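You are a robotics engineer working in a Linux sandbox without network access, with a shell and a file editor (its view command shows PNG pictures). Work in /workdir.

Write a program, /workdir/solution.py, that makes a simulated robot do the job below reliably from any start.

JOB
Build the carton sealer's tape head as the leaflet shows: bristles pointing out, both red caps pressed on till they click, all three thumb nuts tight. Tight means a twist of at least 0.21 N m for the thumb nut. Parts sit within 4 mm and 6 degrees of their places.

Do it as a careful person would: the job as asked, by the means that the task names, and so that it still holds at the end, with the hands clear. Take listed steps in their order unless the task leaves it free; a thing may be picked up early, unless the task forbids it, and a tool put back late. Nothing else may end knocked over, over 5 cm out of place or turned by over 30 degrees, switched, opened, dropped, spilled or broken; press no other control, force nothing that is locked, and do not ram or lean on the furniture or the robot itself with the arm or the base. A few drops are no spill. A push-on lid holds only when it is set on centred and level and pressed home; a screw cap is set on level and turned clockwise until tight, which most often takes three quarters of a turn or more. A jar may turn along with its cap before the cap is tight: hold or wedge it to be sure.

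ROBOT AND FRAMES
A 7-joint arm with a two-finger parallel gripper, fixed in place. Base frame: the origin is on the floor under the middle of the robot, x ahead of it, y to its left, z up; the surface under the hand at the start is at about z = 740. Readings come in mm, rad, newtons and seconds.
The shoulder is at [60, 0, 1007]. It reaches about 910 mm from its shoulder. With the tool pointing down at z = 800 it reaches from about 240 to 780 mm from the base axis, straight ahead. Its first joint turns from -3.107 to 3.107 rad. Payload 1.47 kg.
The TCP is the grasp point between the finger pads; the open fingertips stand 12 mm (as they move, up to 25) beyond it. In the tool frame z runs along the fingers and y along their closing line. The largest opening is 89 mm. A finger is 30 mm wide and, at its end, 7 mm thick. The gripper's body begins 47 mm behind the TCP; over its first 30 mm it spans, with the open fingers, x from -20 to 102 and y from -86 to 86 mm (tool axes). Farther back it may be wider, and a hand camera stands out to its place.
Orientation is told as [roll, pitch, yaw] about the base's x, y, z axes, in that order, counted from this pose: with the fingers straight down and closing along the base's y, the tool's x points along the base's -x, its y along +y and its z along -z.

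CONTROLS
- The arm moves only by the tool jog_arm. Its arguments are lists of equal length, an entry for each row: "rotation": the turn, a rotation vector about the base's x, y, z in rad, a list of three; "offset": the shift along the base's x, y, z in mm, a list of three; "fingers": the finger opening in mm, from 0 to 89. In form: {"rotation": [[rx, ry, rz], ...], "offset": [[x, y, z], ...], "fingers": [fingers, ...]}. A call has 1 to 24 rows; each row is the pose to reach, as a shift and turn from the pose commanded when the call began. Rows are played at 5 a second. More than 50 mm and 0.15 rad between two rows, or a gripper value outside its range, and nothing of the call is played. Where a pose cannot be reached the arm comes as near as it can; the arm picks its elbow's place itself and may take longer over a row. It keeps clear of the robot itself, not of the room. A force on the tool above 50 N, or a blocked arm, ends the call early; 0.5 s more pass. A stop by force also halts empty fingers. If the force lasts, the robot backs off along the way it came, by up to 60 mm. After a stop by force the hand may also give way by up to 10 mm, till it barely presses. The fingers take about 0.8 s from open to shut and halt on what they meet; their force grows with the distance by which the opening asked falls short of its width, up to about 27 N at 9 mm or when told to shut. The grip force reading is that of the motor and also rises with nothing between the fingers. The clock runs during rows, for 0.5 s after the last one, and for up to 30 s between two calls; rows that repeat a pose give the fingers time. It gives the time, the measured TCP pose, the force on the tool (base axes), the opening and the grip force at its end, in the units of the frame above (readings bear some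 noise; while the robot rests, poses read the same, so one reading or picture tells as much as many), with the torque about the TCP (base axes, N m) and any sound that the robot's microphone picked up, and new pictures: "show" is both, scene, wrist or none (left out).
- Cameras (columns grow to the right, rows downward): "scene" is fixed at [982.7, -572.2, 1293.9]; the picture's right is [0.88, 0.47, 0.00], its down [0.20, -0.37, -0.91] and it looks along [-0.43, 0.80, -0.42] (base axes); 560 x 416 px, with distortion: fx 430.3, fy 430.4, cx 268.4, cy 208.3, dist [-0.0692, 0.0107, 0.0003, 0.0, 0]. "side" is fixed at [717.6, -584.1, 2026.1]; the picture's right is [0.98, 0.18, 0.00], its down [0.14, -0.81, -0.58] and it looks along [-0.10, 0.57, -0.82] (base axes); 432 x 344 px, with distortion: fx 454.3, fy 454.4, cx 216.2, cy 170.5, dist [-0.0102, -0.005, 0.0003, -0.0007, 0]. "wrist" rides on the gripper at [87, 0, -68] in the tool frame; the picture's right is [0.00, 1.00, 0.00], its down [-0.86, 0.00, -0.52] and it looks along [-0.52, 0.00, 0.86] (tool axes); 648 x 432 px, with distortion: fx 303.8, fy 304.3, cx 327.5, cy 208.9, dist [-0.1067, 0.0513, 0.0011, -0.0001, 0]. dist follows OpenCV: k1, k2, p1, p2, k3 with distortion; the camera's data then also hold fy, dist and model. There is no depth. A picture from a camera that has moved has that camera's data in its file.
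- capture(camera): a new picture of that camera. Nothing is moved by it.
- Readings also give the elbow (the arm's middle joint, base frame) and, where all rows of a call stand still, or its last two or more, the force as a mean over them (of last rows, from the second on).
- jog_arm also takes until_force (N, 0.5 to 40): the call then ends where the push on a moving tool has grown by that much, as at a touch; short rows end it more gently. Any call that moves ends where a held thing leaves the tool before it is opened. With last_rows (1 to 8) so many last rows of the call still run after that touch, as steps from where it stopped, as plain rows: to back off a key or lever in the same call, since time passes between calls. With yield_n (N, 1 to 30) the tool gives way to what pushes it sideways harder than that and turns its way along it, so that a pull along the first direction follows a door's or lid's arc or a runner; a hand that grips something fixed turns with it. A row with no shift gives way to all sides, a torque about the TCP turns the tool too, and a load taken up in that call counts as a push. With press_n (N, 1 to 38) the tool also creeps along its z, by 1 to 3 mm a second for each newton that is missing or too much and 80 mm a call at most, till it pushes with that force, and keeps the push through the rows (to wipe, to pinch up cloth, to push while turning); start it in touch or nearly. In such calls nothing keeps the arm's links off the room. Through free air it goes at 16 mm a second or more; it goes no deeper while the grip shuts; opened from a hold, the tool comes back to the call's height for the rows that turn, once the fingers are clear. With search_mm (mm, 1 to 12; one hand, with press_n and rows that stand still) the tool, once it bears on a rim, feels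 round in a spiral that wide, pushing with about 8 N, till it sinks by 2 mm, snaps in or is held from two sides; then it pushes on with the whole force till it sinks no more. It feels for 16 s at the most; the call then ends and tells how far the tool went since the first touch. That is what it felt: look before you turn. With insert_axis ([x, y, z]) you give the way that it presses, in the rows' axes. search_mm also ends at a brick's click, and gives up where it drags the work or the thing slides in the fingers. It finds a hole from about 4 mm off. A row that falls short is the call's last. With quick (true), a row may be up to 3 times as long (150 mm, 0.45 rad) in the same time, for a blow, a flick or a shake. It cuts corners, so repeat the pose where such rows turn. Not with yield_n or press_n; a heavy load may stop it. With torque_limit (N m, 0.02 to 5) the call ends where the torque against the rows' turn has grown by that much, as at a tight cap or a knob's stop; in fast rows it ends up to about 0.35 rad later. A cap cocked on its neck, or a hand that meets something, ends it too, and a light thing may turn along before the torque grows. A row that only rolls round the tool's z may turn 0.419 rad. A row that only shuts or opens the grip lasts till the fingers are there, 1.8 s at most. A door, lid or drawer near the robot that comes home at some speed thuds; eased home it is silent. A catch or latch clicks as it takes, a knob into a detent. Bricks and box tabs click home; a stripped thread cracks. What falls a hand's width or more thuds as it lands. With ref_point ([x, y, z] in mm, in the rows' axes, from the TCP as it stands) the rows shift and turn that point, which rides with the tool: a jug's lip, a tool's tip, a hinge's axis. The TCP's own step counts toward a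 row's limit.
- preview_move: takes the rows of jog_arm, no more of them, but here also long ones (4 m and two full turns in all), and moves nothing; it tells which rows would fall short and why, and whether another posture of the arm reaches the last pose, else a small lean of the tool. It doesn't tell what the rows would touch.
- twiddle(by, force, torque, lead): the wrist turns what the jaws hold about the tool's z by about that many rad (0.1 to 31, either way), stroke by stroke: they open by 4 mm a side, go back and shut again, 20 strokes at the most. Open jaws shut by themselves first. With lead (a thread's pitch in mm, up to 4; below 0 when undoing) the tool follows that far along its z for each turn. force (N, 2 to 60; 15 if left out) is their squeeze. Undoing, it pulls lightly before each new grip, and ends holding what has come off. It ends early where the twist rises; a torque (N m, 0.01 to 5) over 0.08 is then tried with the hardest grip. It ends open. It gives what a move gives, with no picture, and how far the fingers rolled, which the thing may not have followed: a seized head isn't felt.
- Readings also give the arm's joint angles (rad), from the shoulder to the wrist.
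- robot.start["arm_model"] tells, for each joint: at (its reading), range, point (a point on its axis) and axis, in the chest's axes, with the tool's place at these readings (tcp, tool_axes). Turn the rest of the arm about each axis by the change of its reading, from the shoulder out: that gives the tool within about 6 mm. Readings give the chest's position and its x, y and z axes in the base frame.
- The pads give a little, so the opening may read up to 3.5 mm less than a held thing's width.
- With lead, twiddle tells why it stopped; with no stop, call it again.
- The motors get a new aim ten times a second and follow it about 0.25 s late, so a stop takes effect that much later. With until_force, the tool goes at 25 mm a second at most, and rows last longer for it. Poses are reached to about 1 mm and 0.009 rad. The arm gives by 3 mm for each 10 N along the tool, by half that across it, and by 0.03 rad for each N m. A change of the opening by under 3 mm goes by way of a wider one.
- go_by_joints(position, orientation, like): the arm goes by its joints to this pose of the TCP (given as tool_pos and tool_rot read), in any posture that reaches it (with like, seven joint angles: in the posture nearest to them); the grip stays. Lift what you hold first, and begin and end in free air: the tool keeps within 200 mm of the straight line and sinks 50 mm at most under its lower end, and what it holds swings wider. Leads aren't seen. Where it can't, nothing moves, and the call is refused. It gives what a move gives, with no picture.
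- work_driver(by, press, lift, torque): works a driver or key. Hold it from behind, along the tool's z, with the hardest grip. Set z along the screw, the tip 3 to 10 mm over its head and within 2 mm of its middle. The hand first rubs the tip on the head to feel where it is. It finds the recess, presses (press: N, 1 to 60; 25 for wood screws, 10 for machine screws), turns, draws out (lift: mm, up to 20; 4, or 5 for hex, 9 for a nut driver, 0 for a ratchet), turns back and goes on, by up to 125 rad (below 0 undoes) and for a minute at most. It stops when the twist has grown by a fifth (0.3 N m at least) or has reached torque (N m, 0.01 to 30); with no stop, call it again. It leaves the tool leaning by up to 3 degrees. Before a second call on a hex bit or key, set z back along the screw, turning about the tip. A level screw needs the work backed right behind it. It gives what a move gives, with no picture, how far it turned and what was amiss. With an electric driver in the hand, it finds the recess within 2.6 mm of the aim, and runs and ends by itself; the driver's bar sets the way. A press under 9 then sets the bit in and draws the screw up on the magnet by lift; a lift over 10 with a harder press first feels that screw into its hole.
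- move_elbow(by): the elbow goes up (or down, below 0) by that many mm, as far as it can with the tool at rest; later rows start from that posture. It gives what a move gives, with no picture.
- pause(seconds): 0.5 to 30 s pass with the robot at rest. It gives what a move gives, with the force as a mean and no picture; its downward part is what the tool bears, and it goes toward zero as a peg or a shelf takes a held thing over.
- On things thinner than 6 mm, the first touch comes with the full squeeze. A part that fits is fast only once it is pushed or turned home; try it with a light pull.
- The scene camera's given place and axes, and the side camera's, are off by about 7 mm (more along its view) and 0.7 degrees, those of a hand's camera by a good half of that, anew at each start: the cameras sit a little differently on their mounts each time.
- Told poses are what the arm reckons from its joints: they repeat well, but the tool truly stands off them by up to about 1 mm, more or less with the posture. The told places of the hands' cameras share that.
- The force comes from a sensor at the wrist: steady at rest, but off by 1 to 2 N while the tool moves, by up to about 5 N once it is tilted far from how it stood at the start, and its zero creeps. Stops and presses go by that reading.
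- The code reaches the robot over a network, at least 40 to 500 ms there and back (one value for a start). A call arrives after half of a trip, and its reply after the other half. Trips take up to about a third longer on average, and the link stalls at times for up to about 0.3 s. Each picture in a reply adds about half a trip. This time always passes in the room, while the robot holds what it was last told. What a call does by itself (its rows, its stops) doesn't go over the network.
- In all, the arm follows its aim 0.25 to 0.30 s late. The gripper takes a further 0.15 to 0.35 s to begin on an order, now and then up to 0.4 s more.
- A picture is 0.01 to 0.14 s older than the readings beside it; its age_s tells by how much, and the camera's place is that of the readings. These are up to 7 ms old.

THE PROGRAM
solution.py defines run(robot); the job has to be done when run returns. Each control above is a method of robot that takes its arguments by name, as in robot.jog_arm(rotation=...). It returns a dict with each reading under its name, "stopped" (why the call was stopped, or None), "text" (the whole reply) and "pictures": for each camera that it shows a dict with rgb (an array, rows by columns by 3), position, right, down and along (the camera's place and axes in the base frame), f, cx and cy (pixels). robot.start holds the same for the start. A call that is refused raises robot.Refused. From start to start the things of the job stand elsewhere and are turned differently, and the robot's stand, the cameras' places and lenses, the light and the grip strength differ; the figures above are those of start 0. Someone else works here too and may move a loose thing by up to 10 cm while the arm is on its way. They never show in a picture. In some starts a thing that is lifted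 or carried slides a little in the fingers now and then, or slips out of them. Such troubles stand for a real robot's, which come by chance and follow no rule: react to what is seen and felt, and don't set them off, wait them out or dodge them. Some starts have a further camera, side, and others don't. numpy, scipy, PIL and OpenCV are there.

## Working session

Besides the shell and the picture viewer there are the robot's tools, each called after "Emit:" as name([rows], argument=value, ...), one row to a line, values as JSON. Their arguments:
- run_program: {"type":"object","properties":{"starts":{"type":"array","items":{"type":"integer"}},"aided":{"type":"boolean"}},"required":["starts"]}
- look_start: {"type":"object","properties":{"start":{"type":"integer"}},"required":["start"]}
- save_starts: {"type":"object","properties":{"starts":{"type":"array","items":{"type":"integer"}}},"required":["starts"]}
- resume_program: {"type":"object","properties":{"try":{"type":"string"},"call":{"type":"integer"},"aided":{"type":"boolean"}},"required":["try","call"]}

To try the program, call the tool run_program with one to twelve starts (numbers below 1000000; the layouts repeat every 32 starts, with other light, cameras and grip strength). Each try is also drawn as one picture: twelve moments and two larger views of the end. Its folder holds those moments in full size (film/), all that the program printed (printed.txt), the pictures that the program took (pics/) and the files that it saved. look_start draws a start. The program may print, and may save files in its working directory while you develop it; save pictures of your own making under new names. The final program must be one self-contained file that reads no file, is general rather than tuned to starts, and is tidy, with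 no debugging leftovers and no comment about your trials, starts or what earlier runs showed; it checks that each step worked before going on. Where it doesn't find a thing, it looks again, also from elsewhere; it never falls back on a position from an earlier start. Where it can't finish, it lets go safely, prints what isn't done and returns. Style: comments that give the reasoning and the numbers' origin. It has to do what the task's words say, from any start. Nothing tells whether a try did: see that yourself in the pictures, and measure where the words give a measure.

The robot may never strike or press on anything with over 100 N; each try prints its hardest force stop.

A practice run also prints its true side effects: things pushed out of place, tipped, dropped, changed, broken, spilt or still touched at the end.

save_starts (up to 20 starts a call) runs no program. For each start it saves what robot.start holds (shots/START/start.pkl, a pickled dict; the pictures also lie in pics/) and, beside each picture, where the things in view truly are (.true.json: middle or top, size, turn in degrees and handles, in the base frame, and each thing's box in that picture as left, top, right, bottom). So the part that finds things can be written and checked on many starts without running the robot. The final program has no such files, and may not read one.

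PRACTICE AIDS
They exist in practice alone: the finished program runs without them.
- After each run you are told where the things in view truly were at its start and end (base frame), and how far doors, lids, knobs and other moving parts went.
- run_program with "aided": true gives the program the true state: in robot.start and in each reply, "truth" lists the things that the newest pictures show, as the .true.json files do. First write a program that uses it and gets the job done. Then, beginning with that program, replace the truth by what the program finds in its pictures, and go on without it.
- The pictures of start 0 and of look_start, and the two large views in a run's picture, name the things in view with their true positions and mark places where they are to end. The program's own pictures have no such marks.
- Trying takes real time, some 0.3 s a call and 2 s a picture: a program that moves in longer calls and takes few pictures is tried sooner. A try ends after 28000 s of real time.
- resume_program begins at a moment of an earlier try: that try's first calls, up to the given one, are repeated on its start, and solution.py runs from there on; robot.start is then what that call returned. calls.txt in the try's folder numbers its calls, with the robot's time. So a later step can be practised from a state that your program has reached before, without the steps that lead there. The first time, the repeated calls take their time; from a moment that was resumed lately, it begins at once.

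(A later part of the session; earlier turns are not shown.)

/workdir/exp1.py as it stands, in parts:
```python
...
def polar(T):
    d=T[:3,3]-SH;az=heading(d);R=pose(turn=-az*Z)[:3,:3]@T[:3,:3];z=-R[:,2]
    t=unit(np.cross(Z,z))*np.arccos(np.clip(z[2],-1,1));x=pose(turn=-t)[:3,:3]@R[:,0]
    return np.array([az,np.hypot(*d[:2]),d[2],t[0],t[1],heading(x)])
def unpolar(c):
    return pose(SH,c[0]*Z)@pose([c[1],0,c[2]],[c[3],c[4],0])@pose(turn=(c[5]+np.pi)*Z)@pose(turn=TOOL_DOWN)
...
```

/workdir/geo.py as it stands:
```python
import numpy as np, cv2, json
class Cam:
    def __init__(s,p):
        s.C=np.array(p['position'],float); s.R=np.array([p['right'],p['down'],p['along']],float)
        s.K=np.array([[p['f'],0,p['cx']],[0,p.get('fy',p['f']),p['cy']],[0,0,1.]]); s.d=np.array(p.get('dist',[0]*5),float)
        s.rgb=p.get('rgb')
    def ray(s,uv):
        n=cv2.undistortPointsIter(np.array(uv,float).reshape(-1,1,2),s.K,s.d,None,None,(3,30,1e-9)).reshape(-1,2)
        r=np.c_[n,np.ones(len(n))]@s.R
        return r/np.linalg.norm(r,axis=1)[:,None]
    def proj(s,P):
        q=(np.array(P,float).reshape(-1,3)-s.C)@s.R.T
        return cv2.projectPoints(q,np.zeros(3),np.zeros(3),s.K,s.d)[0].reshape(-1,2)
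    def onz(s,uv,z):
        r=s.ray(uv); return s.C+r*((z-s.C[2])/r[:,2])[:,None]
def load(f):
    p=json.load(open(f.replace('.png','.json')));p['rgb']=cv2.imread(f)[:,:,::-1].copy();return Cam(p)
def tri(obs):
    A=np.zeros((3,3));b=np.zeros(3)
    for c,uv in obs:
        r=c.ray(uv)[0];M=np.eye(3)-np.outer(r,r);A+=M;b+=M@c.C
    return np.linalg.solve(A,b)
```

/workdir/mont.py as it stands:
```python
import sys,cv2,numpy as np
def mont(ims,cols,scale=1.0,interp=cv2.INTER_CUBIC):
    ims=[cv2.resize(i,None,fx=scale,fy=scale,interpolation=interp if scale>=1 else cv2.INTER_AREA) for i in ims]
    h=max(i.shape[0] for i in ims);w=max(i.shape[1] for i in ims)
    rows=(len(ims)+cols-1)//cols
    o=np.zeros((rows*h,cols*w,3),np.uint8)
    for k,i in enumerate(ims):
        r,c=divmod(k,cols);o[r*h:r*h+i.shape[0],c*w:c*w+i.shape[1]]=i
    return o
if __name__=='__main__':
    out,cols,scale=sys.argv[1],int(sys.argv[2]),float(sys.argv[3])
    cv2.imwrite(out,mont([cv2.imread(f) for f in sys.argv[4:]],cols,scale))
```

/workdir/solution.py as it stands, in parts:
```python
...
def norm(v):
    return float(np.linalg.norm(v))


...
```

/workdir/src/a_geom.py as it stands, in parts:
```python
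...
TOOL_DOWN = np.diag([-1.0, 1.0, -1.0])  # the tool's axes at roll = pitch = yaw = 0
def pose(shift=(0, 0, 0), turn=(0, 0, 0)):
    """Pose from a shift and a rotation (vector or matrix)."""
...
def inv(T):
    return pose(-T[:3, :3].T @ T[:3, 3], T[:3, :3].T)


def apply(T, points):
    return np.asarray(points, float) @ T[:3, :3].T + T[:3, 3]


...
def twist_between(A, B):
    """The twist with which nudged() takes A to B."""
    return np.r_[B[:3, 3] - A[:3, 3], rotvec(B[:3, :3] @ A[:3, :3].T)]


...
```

Emit:
run_program(starts=[0,1,4,5,8,13,16,17], aided=true)

```text
start 0: the program ran to its end; ended at 60 s after 27 calls; force stops 0; side effects: none; picture: runs/007_start0/film.png
truly, at the start (base frame, mm): tape head side plate middle [521.0, 367.0, 784.0], turned 122.0 degrees; black spacer middle [152.0, 401.0, 771.0], turned 37.0 degrees; black spacer middle [407.0, 606.0, 771.0], turned 15.0 degrees; black spacer middle [338.0, 695.0, 771.0], turned -86.0 degrees; white guide roller middle [423.0, 278.0, 767.0], turned -31.0 degrees; white guide roller middle [315.0, 453.0, 767.0], turned -122.0 degrees; knurled brass roller middle [105.0, 615.0, 767.0], turned -18.0 degrees; yellow swing arm middle [666.0, 257.0, 775.0], turned 51.0 degrees; orange rubber roller middle [14.0, 520.0, 765.0], turned 96.0 degrees; yellow swing arm middle [491.0, 132.0, 775.0], turned 101.0 degrees; orange rubber roller middle [352.0, 487.0, 765.0], turned 138.0 degrees; black link bar middle [350.0, 235.0, 759.0], turned -24.0 degrees; blue tape brush middle [571.0, -19.0, 770.0], turned 23.0 degrees; cover plate middle [857.0, 131.0, 766.0], turned 65.0 degrees; red retaining cap middle [431.0, 513.0, 748.0], turned 3.0 degrees; red retaining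 cap middle [209.0, 687.0, 748.0], turned -25.0 degrees
truly, at the end (base frame, mm): tape head side plate middle [521.0, 367.0, 784.0], turned 122.0 degrees; black spacer middle [152.0, 401.0, 771.0], turned 37.0 degrees; black spacer middle [407.0, 606.0, 771.0], turned 15.0 degrees; black spacer middle [338.0, 695.0, 771.0], turned -86.0 degrees; white guide roller middle [423.0, 278.0, 767.0], turned -31.0 degrees; white guide roller middle [315.0, 453.0, 767.0], turned -122.0 degrees; knurled brass roller middle [105.0, 615.0, 767.0], turned -18.0 degrees; yellow swing arm middle [666.0, 257.0, 775.0], turned 51.0 degrees; orange rubber roller middle [14.0, 520.0, 765.0], turned 96.0 degrees; yellow swing arm middle [491.0, 132.0, 775.0], turned 101.0 degrees; orange rubber roller middle [352.0, 487.0, 765.0], turned 138.0 degrees; black link bar middle [350.0, 235.0, 759.0], turned -24.0 degrees; blue tape brush middle [571.0, -19.0, 770.0], turned 23.0 degrees; cover plate middle [857.0, 131.0, 766.0], turned 65.0 degrees; red retaining cap middle [431.0, 513.0, 748.0], turned 3.0 degrees; red retaining cap middle [209.0, 687.0, 748.0], turned -25.0 degrees

start 1: the program ran to its end; ended at 61 s after 27 calls; force stops 0; side effects: none; picture: runs/007_start1/film.png
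truly, at the start (base frame, mm): tape head side plate middle [502.0, 373.0, 784.0], turned 124.0 degrees; black spacer middle [137.0, 448.0, 771.0], turned 52.0 degrees; black spacer middle [166.0, 424.0, 771.0], turned -72.0 degrees; black spacer middle [186.0, 614.0, 780.0], turned -57.0 degrees; white guide roller middle [617.0, 460.0, 767.0], turned -173.0 degrees; white guide roller middle [44.0, 615.0, 751.0], turned 47.0 degrees; knurled brass roller middle [90.0, 740.0, 767.0], turned 176.0 degrees; yellow swing arm middle [527.0, 142.0, 775.0], turned -29.0 degrees; orange rubber roller middle [224.0, 685.0, 765.0], turned -159.0 degrees; yellow swing arm middle [693.0, 174.0, 775.0], turned 147.0 degrees; orange rubber roller middle [355.0, 647.0, 765.0], turned 101.0 degrees; black link bar middle [367.0, 293.0, 759.0], turned -61.0 degrees; blue tape brush middle [657.0, 11.0, 770.0], turned 93.0 degrees; cover plate middle [866.0, 200.0, 770.0], turned 124.0 degrees; red retaining cap middle [395.0, 612.0, 748.0], turned -39.0 degrees; red retaining cap middle [346.0, 758.0, 748.0], turned -164.0 degrees
truly, at the end (base frame, mm): tape head side plate middle [502.0, 373.0, 784.0], turned 124.0 degrees; black spacer middle [137.0, 448.0, 771.0], turned 52.0 degrees; black spacer middle [166.0, 424.0, 771.0], turned -72.0 degrees; black spacer middle [186.0, 614.0, 780.0], turned -57.0 degrees; white guide roller middle [617.0, 460.0, 767.0], turned -173.0 degrees; white guide roller middle [44.0, 615.0, 751.0], turned 47.0 degrees; knurled brass roller middle [90.0, 740.0, 767.0], turned 176.0 degrees; yellow swing arm middle [527.0, 142.0, 775.0], turned -29.0 degrees; orange rubber roller middle [224.0, 685.0, 765.0], turned -159.0 degrees; yellow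 swing arm middle [693.0, 174.0, 775.0], turned 147.0 degrees; orange rubber roller middle [355.0, 647.0, 765.0], turned 101.0 degrees; black link bar middle [367.0, 293.0, 759.0], turned -61.0 degrees; blue tape brush middle [657.0, 11.0, 770.0], turned 93.0 degrees; cover plate middle [866.0, 200.0, 770.0], turned 124.0 degrees; red retaining cap middle [395.0, 612.0, 748.0], turned -39.0 degrees; red retaining cap middle [346.0, 758.0, 748.0], turned -164.0 degrees

start 4: the program ran to its end; ended at 51 s after 26 calls; force stops 0; side effects: none; picture: runs/007_start4/film.png
truly, at the start (base frame, mm): tape head side plate middle [531.0, -114.0, 784.0], turned 34.0 degrees; black spacer middle [414.0, 175.0, 780.0], turned 176.0 degrees; black spacer middle [312.0, 157.0, 771.0], turned -22.0 degrees; black spacer middle [415.0, 99.0, 780.0], turned 107.0 degrees; white guide roller middle [373.0, 110.0, 776.0], turned -79.0 degrees; white guide roller middle [313.0, 289.0, 767.0], turned 159.0 degrees; knurled brass roller middle [461.0, 163.0, 776.0], turned 104.0 degrees; yellow swing arm middle [412.0, -388.0, 775.0], turned -137.0 degrees; orange rubber roller middle [409.0, 344.0, 765.0], turned 175.0 degrees; yellow swing arm middle [363.0, -517.0, 775.0], turned -91.0 degrees; orange rubber roller middle [313.0, -1.0, 765.0], turned 37.0 degrees; black link bar middle [342.0, -240.0, 759.0], turned -92.0 degrees; blue tape brush middle [314.0, -641.0, 770.0], turned 138.0 degrees; cover plate middle [571.0, -437.0, 772.0], turned 95.0 degrees; red retaining cap middle [645.0, 61.0, 748.0], turned -130.0 degrees; red retaining cap middle [542.0, 171.0, 748.0], turned -77.0 degrees
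truly, at the end (base frame, mm): tape head side plate middle [531.0, -114.0, 784.0], turned 34.0 degrees; black spacer middle [414.0, 175.0, 780.0], turned 176.0 degrees; black spacer middle [312.0, 157.0, 771.0], turned -22.0 degrees; black spacer middle [415.0, 99.0, 780.0], turned 107.0 degrees; white guide roller middle [373.0, 110.0, 776.0], turned -79.0 degrees; white guide roller middle [313.0, 289.0, 767.0], turned 159.0 degrees; knurled brass roller middle [461.0, 163.0, 776.0], turned 104.0 degrees; yellow swing arm middle [412.0, -388.0, 775.0], turned -137.0 degrees; orange rubber roller middle [409.0, 344.0, 765.0], turned 175.0 degrees; yellow swing arm middle [363.0, -517.0, 775.0], turned -91.0 degrees; orange rubber roller middle [313.0, -1.0, 765.0], turned 37.0 degrees; black link bar middle [342.0, -240.0, 759.0], turned -92.0 degrees; blue tape brush middle [314.0, -641.0, 770.0], turned 138.0 degrees; cover plate middle [571.0, -437.0, 772.0], turned 95.0 degrees; red retaining cap middle [645.0, 61.0, 748.0], turned -130.0 degrees; red retaining cap middle [542.0, 171.0, 748.0], turned -77.0 degrees

start 5: the program ran to its end; ended at 57 s after 27 calls; force stops 0; side effects: none; picture: runs/007_start5/film.png
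truly, at the start (base frame, mm): tape head side plate middle [582.0, 215.0, 784.0], turned -50.0 degrees; black spacer middle [433.0, 549.0, 771.0], turned 177.0 degrees; black spacer middle [707.0, 251.0, 771.0], turned -16.0 degrees; black spacer middle [541.0, 603.0, 771.0], turned -112.0 degrees; white guide roller middle [436.0, 202.0, 767.0], turned -168.0 degrees; white guide roller middle [238.0, 272.0, 767.0], turned 108.0 degrees; knurled brass roller middle [480.0, 172.0, 767.0], turned 127.0 degrees; yellow swing arm middle [635.0, -13.0, 775.0], turned -160.0 degrees; orange rubber roller middle [254.0, 518.0, 765.0], turned -65.0 degrees; yellow swing arm middle [799.0, -74.0, 775.0], turned 148.0 degrees; orange rubber roller middle [452.0, 362.0, 758.0], turned 134.0 degrees; black link bar middle [492.0, 69.0, 759.0], turned -50.0 degrees; blue tape brush middle [743.0, 95.0, 770.0], turned 70.0 degrees; cover plate middle [955.0, 29.0, 768.0], turned 96.0 degrees; red retaining cap middle [227.0, 602.0, 748.0], turned 41.0 degrees; red retaining cap middle [314.0, 498.0, 748.0], turned 48.0 degrees
truly, at the end (base frame, mm): tape head side plate middle [582.0, 215.0, 784.0], turned -50.0 degrees; black spacer middle [433.0, 549.0, 771.0], turned 177.0 degrees; black spacer middle [707.0, 251.0, 771.0], turned -16.0 degrees; black spacer middle [541.0, 603.0, 771.0], turned -112.0 degrees; white guide roller middle [436.0, 202.0, 767.0], turned -168.0 degrees; white guide roller middle [238.0, 272.0, 767.0], turned 108.0 degrees; knurled brass roller middle [480.0, 172.0, 767.0], turned 127.0 degrees; yellow swing arm middle [635.0, -13.0, 775.0], turned -160.0 degrees; orange rubber roller middle [254.0, 518.0, 765.0], turned -65.0 degrees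; yellow swing arm middle [799.0, -74.0, 775.0], turned 148.0 degrees; orange rubber roller middle [452.0, 362.0, 758.0], turned 134.0 degrees; black link bar middle [492.0, 69.0, 759.0], turned -50.0 degrees; blue tape brush middle [743.0, 95.0, 770.0], turned 70.0 degrees; cover plate middle [955.0, 29.0, 768.0], turned 96.0 degrees; red retaining cap middle [227.0, 602.0, 748.0], turned 41.0 degrees; red retaining cap middle [314.0, 498.0, 748.0], turned 48.0 degrees

start 8: the program ran to its end; ended at 52 s after 26 calls; force stops 0; side effects: none; picture: runs/007_start8/film.png
truly, at the start (base frame, mm): tape head side plate middle [521.0, -150.0, 784.0], turned -97.0 degrees; black spacer middle [361.0, 136.0, 780.0], turned -17.0 degrees; black spacer middle [610.0, 62.0, 771.0], turned 163.0 degrees; black spacer middle [319.0, -103.0, 771.0], turned 24.0 degrees; white guide roller middle [655.0, 13.0, 767.0], turned -52.0 degrees; white guide roller middle [389.0, 321.0, 767.0], turned -45.0 degrees; knurled brass roller middle [331.0, -17.0, 767.0], turned 28.0 degrees; yellow swing arm middle [357.0, -460.0, 775.0], turned 109.0 degrees; orange rubber roller middle [775.0, 95.0, 765.0], turned -128.0 degrees; yellow swing arm middle [455.0, -346.0, 775.0], turned 39.0 degrees; orange rubber roller middle [545.0, 25.0, 765.0], turned 83.0 degrees; black link bar middle [379.0, -162.0, 759.0], turned -84.0 degrees; blue tape brush middle [677.0, -470.0, 770.0], turned -68.0 degrees; cover plate middle [478.0, -623.0, 756.0], turned 2.0 degrees; red retaining cap middle [578.0, 133.0, 748.0], turned 77.0 degrees; red retaining cap middle [312.0, 342.0, 748.0], turned -176.0 degrees
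truly, at the end (base frame, mm): tape head side plate middle [521.0, -150.0, 784.0], turned -97.0 degrees; black spacer middle [361.0, 136.0, 780.0], turned -17.0 degrees; black spacer middle [610.0, 62.0, 771.0], turned 163.0 degrees; black spacer middle [319.0, -103.0, 771.0], turned 24.0 degrees; white guide roller middle [655.0, 13.0, 767.0], turned -52.0 degrees; white guide roller middle [389.0, 321.0, 767.0], turned -45.0 degrees; knurled brass roller middle [331.0, -17.0, 767.0], turned 28.0 degrees; yellow swing arm middle [357.0, -460.0, 775.0], turned 109.0 degrees; orange rubber roller middle [775.0, 95.0, 765.0], turned -128.0 degrees; yellow swing arm middle [455.0, -346.0, 775.0], turned 39.0 degrees; orange rubber roller middle [545.0, 25.0, 765.0], turned 83.0 degrees; black link bar middle [379.0, -162.0, 759.0], turned -84.0 degrees; blue tape brush middle [677.0, -470.0, 770.0], turned -68.0 degrees; cover plate middle [478.0, -623.0, 756.0], turned 2.0 degrees; red retaining cap middle [578.0, 133.0, 748.0], turned 77.0 degrees; red retaining cap middle [312.0, 342.0, 748.0], turned -176.0 degrees

start 13: the program ran to its end; ended at 57 s after 27 calls; force stops 0; side effects: none; picture: runs/007_start13/film.png
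truly, at the start (base frame, mm): tape head side plate middle [476.0, 376.0, 784.0], turned -48.0 degrees; black spacer middle [345.0, 496.0, 771.0], turned -79.0 degrees; black spacer middle [447.0, 613.0, 771.0], turned 53.0 degrees; black spacer middle [408.0, 582.0, 771.0], turned -98.0 degrees; white guide roller middle [638.0, 375.0, 767.0], turned -68.0 degrees; white guide roller middle [380.0, 796.0, 767.0], turned 146.0 degrees; knurled brass roller middle [271.0, 319.0, 767.0], turned -129.0 degrees; yellow swing arm middle [582.0, 200.0, 775.0], turned -179.0 degrees; orange rubber roller middle [99.0, 623.0, 765.0], turned -80.0 degrees; yellow swing arm middle [663.0, 68.0, 775.0], turned 145.0 degrees; orange rubber roller middle [274.0, 631.0, 765.0], turned 51.0 degrees; black link bar middle [385.0, 249.0, 759.0], turned -24.0 degrees; blue tape brush middle [807.0, 30.0, 770.0], turned -45.0 degrees; cover plate middle [903.0, 203.0, 771.0], turned 115.0 degrees; red retaining cap middle [343.0, 616.0, 748.0], turned -72.0 degrees; red retaining cap middle [331.0, 378.0, 748.0], turned 171.0 degrees
truly, at the end (base frame, mm): tape head side plate middle [476.0, 376.0, 784.0], turned -48.0 degrees; black spacer middle [345.0, 496.0, 771.0], turned -79.0 degrees; black spacer middle [447.0, 613.0, 771.0], turned 53.0 degrees; black spacer middle [408.0, 582.0, 771.0], turned -98.0 degrees; white guide roller middle [638.0, 375.0, 767.0], turned -68.0 degrees; white guide roller middle [380.0, 796.0, 767.0], turned 146.0 degrees; knurled brass roller middle [271.0, 319.0, 767.0], turned -129.0 degrees; yellow swing arm middle [582.0, 200.0, 775.0], turned -179.0 degrees; orange rubber roller middle [99.0, 623.0, 765.0], turned -80.0 degrees;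 yellow swing arm middle [663.0, 68.0, 775.0], turned 145.0 degrees; orange rubber roller middle [274.0, 631.0, 765.0], turned 51.0 degrees; black link bar middle [385.0, 249.0, 759.0], turned -24.0 degrees; blue tape brush middle [807.0, 30.0, 770.0], turned -45.0 degrees; cover plate middle [903.0, 203.0, 771.0], turned 115.0 degrees; red retaining cap middle [343.0, 616.0, 748.0], turned -72.0 degrees; red retaining cap middle [331.0, 378.0, 748.0], turned 171.0 degrees

start 16: the program ran to its end; ended at 67 s after 27 calls; force stops 0; side effects: none; picture: runs/007_start16/film.png
truly, at the start (base frame, mm): tape head side plate middle [569.0, 289.0, 784.0], turned 146.0 degrees; black spacer middle [112.0, 693.0, 771.0], turned -99.0 degrees; black spacer middle [344.0, 140.0, 771.0], turned -176.0 degrees; black spacer middle [393.0, 676.0, 771.0], turned 81.0 degrees; white guide roller middle [150.0, 627.0, 751.0], turned -135.0 degrees; white guide roller middle [340.0, 716.0, 767.0], turned -134.0 degrees; knurled brass roller middle [180.0, 691.0, 767.0], turned -78.0 degrees; yellow swing arm middle [445.0, 81.0, 775.0], turned 142.0 degrees; orange rubber roller middle [229.0, 345.0, 758.0], turned -33.0 degrees; yellow swing arm middle [415.0, 257.0, 775.0], turned -28.0 degrees; orange rubber roller middle [427.0, 611.0, 765.0], turned 172.0 degrees; black link bar middle [342.0, 222.0, 759.0], turned -45.0 degrees; blue tape brush middle [488.0, 166.0, 770.0], turned -156.0 degrees; cover plate middle [758.0, 34.0, 769.0], turned -43.0 degrees; red retaining cap middle [265.0, 637.0, 748.0], turned -130.0 degrees; red retaining cap middle [403.0, 416.0, 748.0], turned -104.0 degrees
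truly, at the end (base frame, mm): tape head side plate middle [569.0, 289.0, 784.0], turned 146.0 degrees; black spacer middle [112.0, 693.0, 771.0], turned -99.0 degrees; black spacer middle [344.0, 140.0, 771.0], turned -176.0 degrees; black spacer middle [393.0, 676.0, 771.0], turned 81.0 degrees; white guide roller middle [150.0, 627.0, 751.0], turned -135.0 degrees; white guide roller middle [340.0, 716.0, 767.0], turned -134.0 degrees; knurled brass roller middle [180.0, 691.0, 767.0], turned -78.0 degrees; yellow swing arm middle [445.0, 81.0, 775.0], turned 142.0 degrees; orange rubber roller middle [229.0, 345.0, 758.0], turned -33.0 degrees; yellow swing arm middle [415.0, 257.0, 775.0], turned -28.0 degrees; orange rubber roller middle [427.0, 611.0, 765.0], turned 172.0 degrees; black link bar middle [342.0, 222.0, 759.0], turned -45.0 degrees; blue tape brush middle [488.0, 166.0, 770.0], turned -156.0 degrees; cover plate middle [758.0, 34.0, 769.0], turned -43.0 degrees; red retaining cap middle [265.0, 637.0, 748.0], turned -130.0 degrees; red retaining cap middle [403.0, 416.0, 748.0], turned -104.0 degrees

start 17: the program ran to its end; ended at 59 s after 27 calls; force stops 0; side effects: none; picture: runs/007_start17/film.png
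truly, at the start (base frame, mm): tape head side plate middle [489.0, -70.0, 784.0], turned -170.0 degrees; black spacer middle [607.0, 132.0, 771.0], turned 28.0 degrees; black spacer middle [370.0, -362.0, 771.0], turned -14.0 degrees; black spacer middle [399.0, 222.0, 780.0], turned -55.0 degrees; white guide roller middle [357.0, -255.0, 767.0], turned 172.0 degrees; white guide roller middle [557.0, 113.0, 767.0], turned 27.0 degrees; knurled brass roller middle [311.0, -8.0, 767.0], turned -124.0 degrees; yellow swing arm middle [261.0, -327.0, 775.0], turned 82.0 degrees; orange rubber roller middle [597.0, 272.0, 765.0], turned 128.0 degrees; yellow swing arm middle [477.0, -218.0, 775.0], turned 16.0 degrees; orange rubber roller middle [595.0, 207.0, 765.0], turned -93.0 degrees; black link bar middle [297.0, -152.0, 759.0], turned -96.0 degrees; blue tape brush middle [283.0, -488.0, 770.0], turned 116.0 degrees; cover plate middle [526.0, -523.0, 772.0], turned 113.0 degrees; red retaining cap middle [464.0, 298.0, 748.0], turned -40.0 degrees; red retaining cap middle [377.0, 313.0, 748.0], turned 24.0 degrees
truly, at the end (base frame, mm): tape head side plate middle [489.0, -70.0, 784.0], turned -170.0 degrees; black spacer middle [607.0, 132.0, 771.0], turned 28.0 degrees; black spacer middle [370.0, -362.0, 771.0], turned -14.0 degrees; black spacer middle [399.0, 222.0, 780.0], turned -55.0 degrees; white guide roller middle [357.0, -255.0, 767.0], turned 172.0 degrees; white guide roller middle [557.0, 113.0, 767.0], turned 27.0 degrees; knurled brass roller middle [311.0, -8.0, 767.0], turned -124.0 degrees; yellow swing arm middle [261.0, -327.0, 775.0], turned 82.0 degrees; orange rubber roller middle [597.0, 272.0, 765.0], turned 128.0 degrees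; yellow swing arm middle [477.0, -218.0, 775.0], turned 16.0 degrees; orange rubber roller middle [595.0, 207.0, 765.0], turned -93.0 degrees; black link bar middle [297.0, -152.0, 759.0], turned -96.0 degrees; blue tape brush middle [283.0, -488.0, 770.0], turned 116.0 degrees; cover plate middle [526.0, -523.0, 772.0], turned 113.0 degrees; red retaining cap middle [464.0, 298.0, 748.0], turned -40.0 degrees; red retaining cap middle [377.0, 313.0, 748.0], turned 24.0 degrees
```

```bash
cd /workdir; ls runs; python3 -c "
import pickle,sys,glob
sys.path.insert(0,'src')
from a_geom import *
np.set_printoptions(precision=2,suppress=True,linewidth=170)
L=pickle.load(open(sorted(glob.glob('runs/*/log.pkl'))[0],'rb'))
for o in L[1:]:
    T=pose(o['tool_pos'],Rotation.from_euler('xyz',o['tool_rot']).as_matrix()@TOOL_DOWN)
    c=o['cam']
    print(o['time'],twist_between(o['want'],T)*[1,1,1,1e3,1e3,1e3],*( (np.array(o['joint angles']),apply(inv(T),c['position']),T[:3,:3].T@c['along']*1e3) if c else (T[:3,3],)))
"
```

```text
003_start2
004_start2
005_start2
006_start2
007_start0
007_start1
007_start13
007_start16
007_start17
007_start4
007_start5
007_start8Traceback (most recent call last):
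  File "<string>", line 10, in <module>
    print(o['time'],twist_between(o['want'],T)*[1,1,1,1e3,1e3,1e3],*( (np.array(o['joint angles']),apply(inv(T),c['position']),T[:3,:3].T@c['along']*1e3) if c else (T[:3,3],)))
                                  ~^^^^^^^^
KeyError: 'want'
```

```bash
cd /workdir
python3 -c "
import pickle,sys,glob
sys.path.insert(0,'src')
from a_geom import *
np.set_printoptions(precision=2,suppress=True,linewidth=170)
L=pickle.load(open(sorted(glob.glob('runs/*/log.pkl'))[0],'rb'))
for o in L[1:]:
    if 'want' not in o: continue
    T=pose(o['tool_pos'],Rotation.from_euler('xyz',o['tool_rot']).as_matrix()@TOOL_DOWN)
    c=o['cam']
    print(o['time'],(twist_between(o['want'],T)*[1,1,1,1e3,1e3,1e3]).round(1),*( (np.array(o['joint angles'])[[2,4]],apply(inv(T),c['position']),T[:3,:3].T@c['along']*1e3) if c else (T[:3,3],)))
"; python3 mont.py v/a.png 5 0.6 $(ls runs/007_start13/pics/*wrist.png | sed -n '2,11p') $(for s in 0 1 4 5 8 13 16 17; do ls runs/007_start$s/pics/*wrist.png | sed -n '4p'; done) $(ls runs/007_start{8,16}/pics/*wrist.png | sed -n '12p;26p')
```

```text
8.3 [ 0.5  0.3 -0.9 -3.4 -0.4  0.2] [-0.87 -0.26] [ 85.83   0.36 -68.5 ] [-516.65   -0.29  856.14]
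11.5 [-0.8 -1.   0.5 -0.6 -4.   1.1] [-0.56 -0.13] [ 86.2    0.07 -67.94] [-517.63   -1.02  855.53]
13.9 [-0.1 -0.1  0.   3.1  0.8 -4.9] [-0.23 -0.05] [ 86.09  -0.64 -67.92] [-517.76    0.7   855.5 ]
17.1 [ 0.9 -0.1 -0.3 -4.9 -1.2 -0. ] [0.1  0.02] [ 86.78  -0.94 -67.66] [-517.21   -0.58  855.84]
19.6 [ 0.2 -0.   0.3 -2.8  1.9 -0.8] [0.42 0.1 ] [ 87.14  -0.59 -67.64] [-517.37   -0.9   855.72]
21.2 [ 0.2  0.4  0.1 10.9 -2.3  3.1] [0.32 0.21] [ 87.01  -0.61 -67.41] [-516.95   -0.83  856.07]
23.9 [-1.8  0.8  0.1  0.2  8.4  0.1] [0.1  0.07] [ 86.33  -0.56 -67.51] [-517.64    0.08  855.68]
26.0 [ 0.4 -1.5  0.2 -0.5  1.9 -2.2] [-0.17 -0.1 ] [ 86.2   -0.69 -67.88] [-517.15   -0.3   855.88]
28.8 [ 1.3  1.7 -0.1 -2.9  5.5  3.9] [-0.41 -0.27] [ 85.73  -0.15 -68.16] [-516.42    1.16  856.32]
30.7 [-1.2  0.1 -0.1  0.1 -7.8 -3.2] [-0.62 -0.43] [ 85.9    0.21 -67.9 ] [-517.71    0.26  855.58]
36.1 [ 2.5 -0.8  0.1 -3.1 -2.5 -0.8] [-0.05  0.02] [ 86.23  -1.19 -67.91] [-518.11    0.43  855.41]
41.1 [-2.   0.2 -0.4  0.   0.   2.2] [ 0.31 -0.16] [ 87.17   0.31 -67.9 ] [-517.01    0.42  856.1 ]
49.1 [ 1.1  0.2  0.3 -2.2  3.9 -3. ] [-0.41  0.22] [ 86.07   1.13 -67.72] [-517.26   -0.14  855.77]
50.1 [-0.2 -0.1 -0.1 -0.  -0.   2. ] [522.6 357.1 890.2]
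51.0 [-0.3  0.   0.   0.   0.   2. ] [522.6 357.1 890.2]
51.9 [-0.3  0.   0.   0.   0.   0. ] [522.6 357.1 890.2]
52.8 [0.3 0.  0.  0.  0.  0. ] [522.6 357.1 890.2]
53.7 [0.3 0.  0.  0.  0.  0. ] [522.6 357.1 890.2]
54.6 [ 0.3  0.   0.  -0.  -0.  -2. ] [522.6 357.1 890.2]
55.5 [ 0.  -0.3  0.   0.   0.   2. ] [522.6 357.1 890.2]
56.3 [-1.1  0.5  0.   0.   0.   0. ] [521.5 357.9 890.2]
57.2 [ 0.1 -0.4 -0.1  0.   0.   0. ] [521.6 357.8 890.1]
58.1 [0.  0.3 0.  0.  0.  0. ] [521.6 357.8 890.1]
59.0 [0.  0.3 0.  0.  0.  0. ] [521.6 357.8 890.1]
59.9 [ 0.7 -0.7  0.  -0.  -0.  -2. ] [522.3 356.8 890.1]
```

View /workdir/v/a.png

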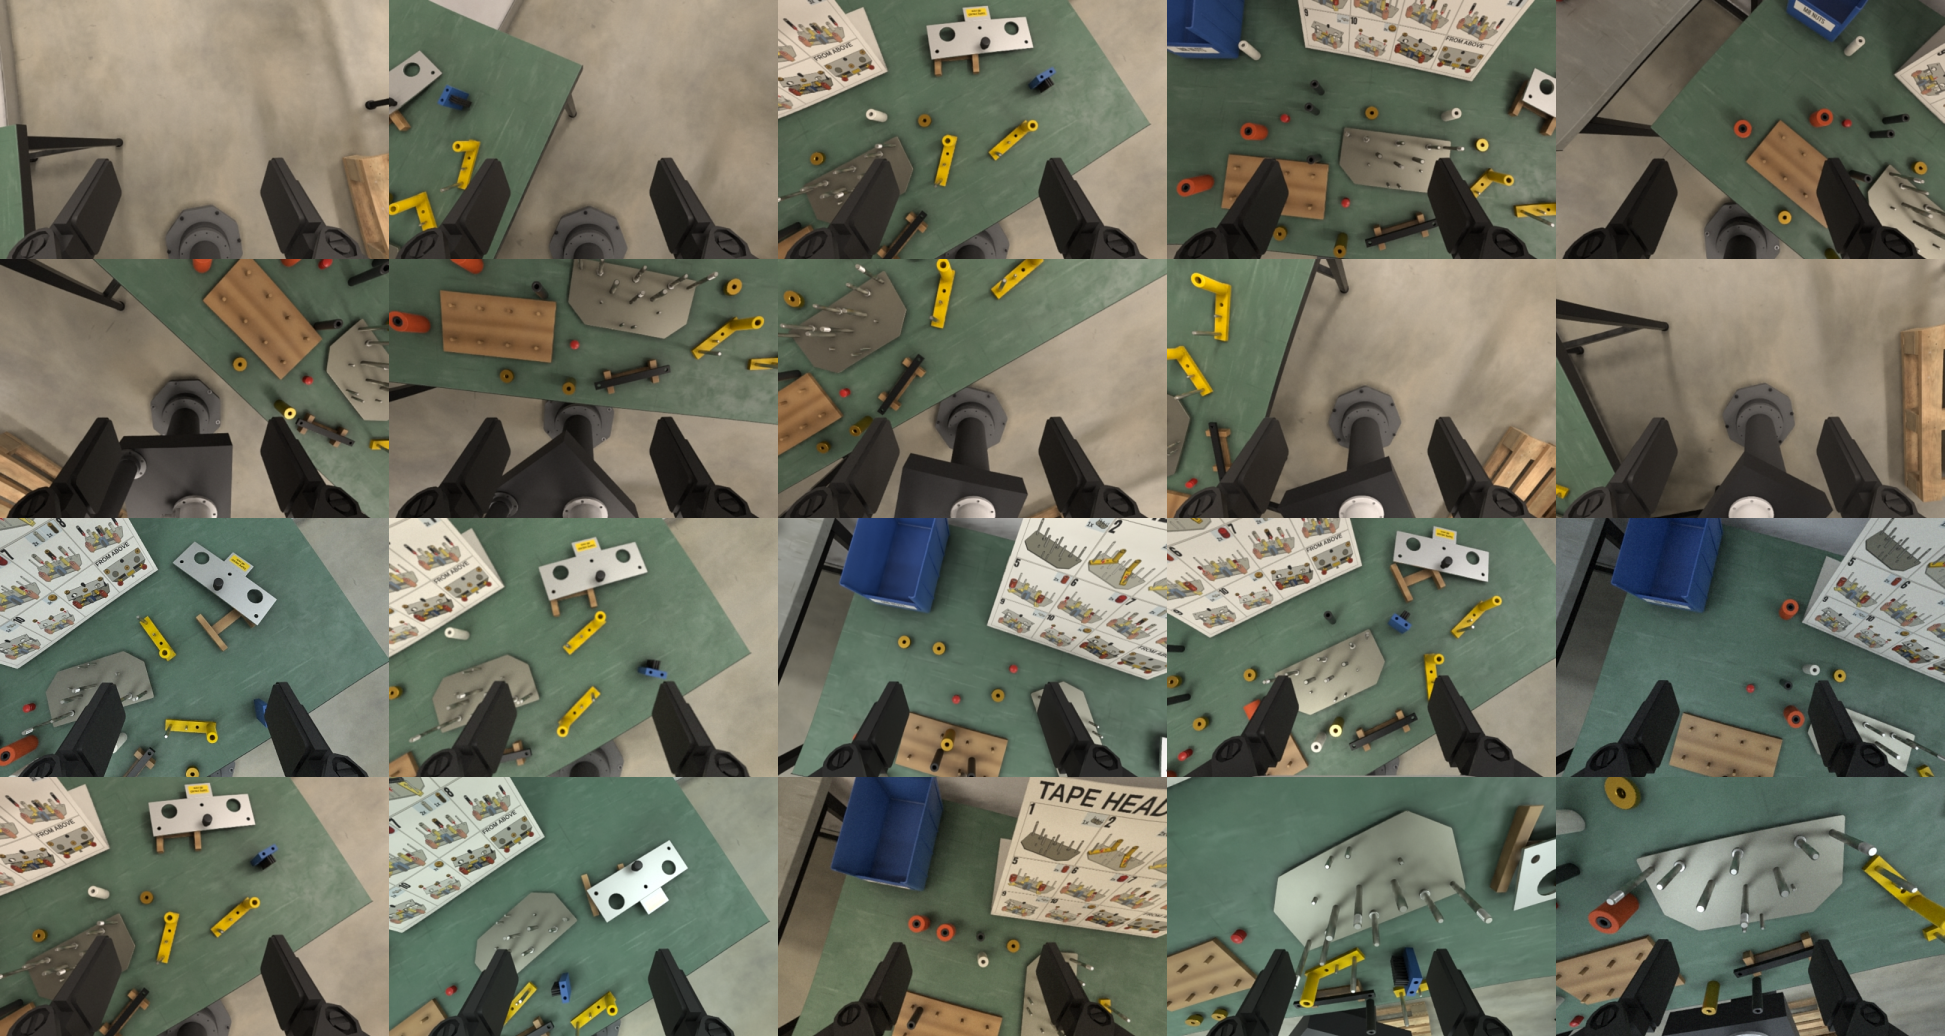

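```bash
cd /workdir; export OMP_NUM_THREADS=1 OPENBLAS_NUM_THREADS=1
python3 -c "
from geo import *
import glob
np.set_printoptions(precision=0,suppress=True)
a=load('shots/0/pics/000_scene.png')
b0=a.onz(np.array([[1228,815],[1345,830],[1295,862]])/2.5,740);c=(b0[0]+b0[1])/2;print(b0,np.linalg.norm(b0[0]-b0[1]))
for p in [(1300,770),(1313,720),(1320,690),(1280,600),(1190,560)]:
    r=a.ray(np.array(p)/2.5)[0];t=np.linalg.norm((c-a.C)[:2])/np.linalg.norm(r[:2]);print(a.C+t*r-c)
from mont import mont
O=[]
for s,k in [(4,3),(4,4),(17,3),(4,1),(4,2),(8,2)]:
    O.append(cv2.imread(sorted(glob.glob(f'runs/007_start{s}/pics/*wrist.png'))[k])[:260])
cv2.imwrite('v/a.png',mont(O,3,1))
"
```

```text
[[1059.  205.  740.]
 [1143.  227.  740.]
 [1108.  170.  740.]] 86.7843357605144
[-2.  0. 50.]
[-4.  1. 95.]
[ -5.   1. 121.]
[-46.   6. 183.]
[-111.    9.  198.]
```

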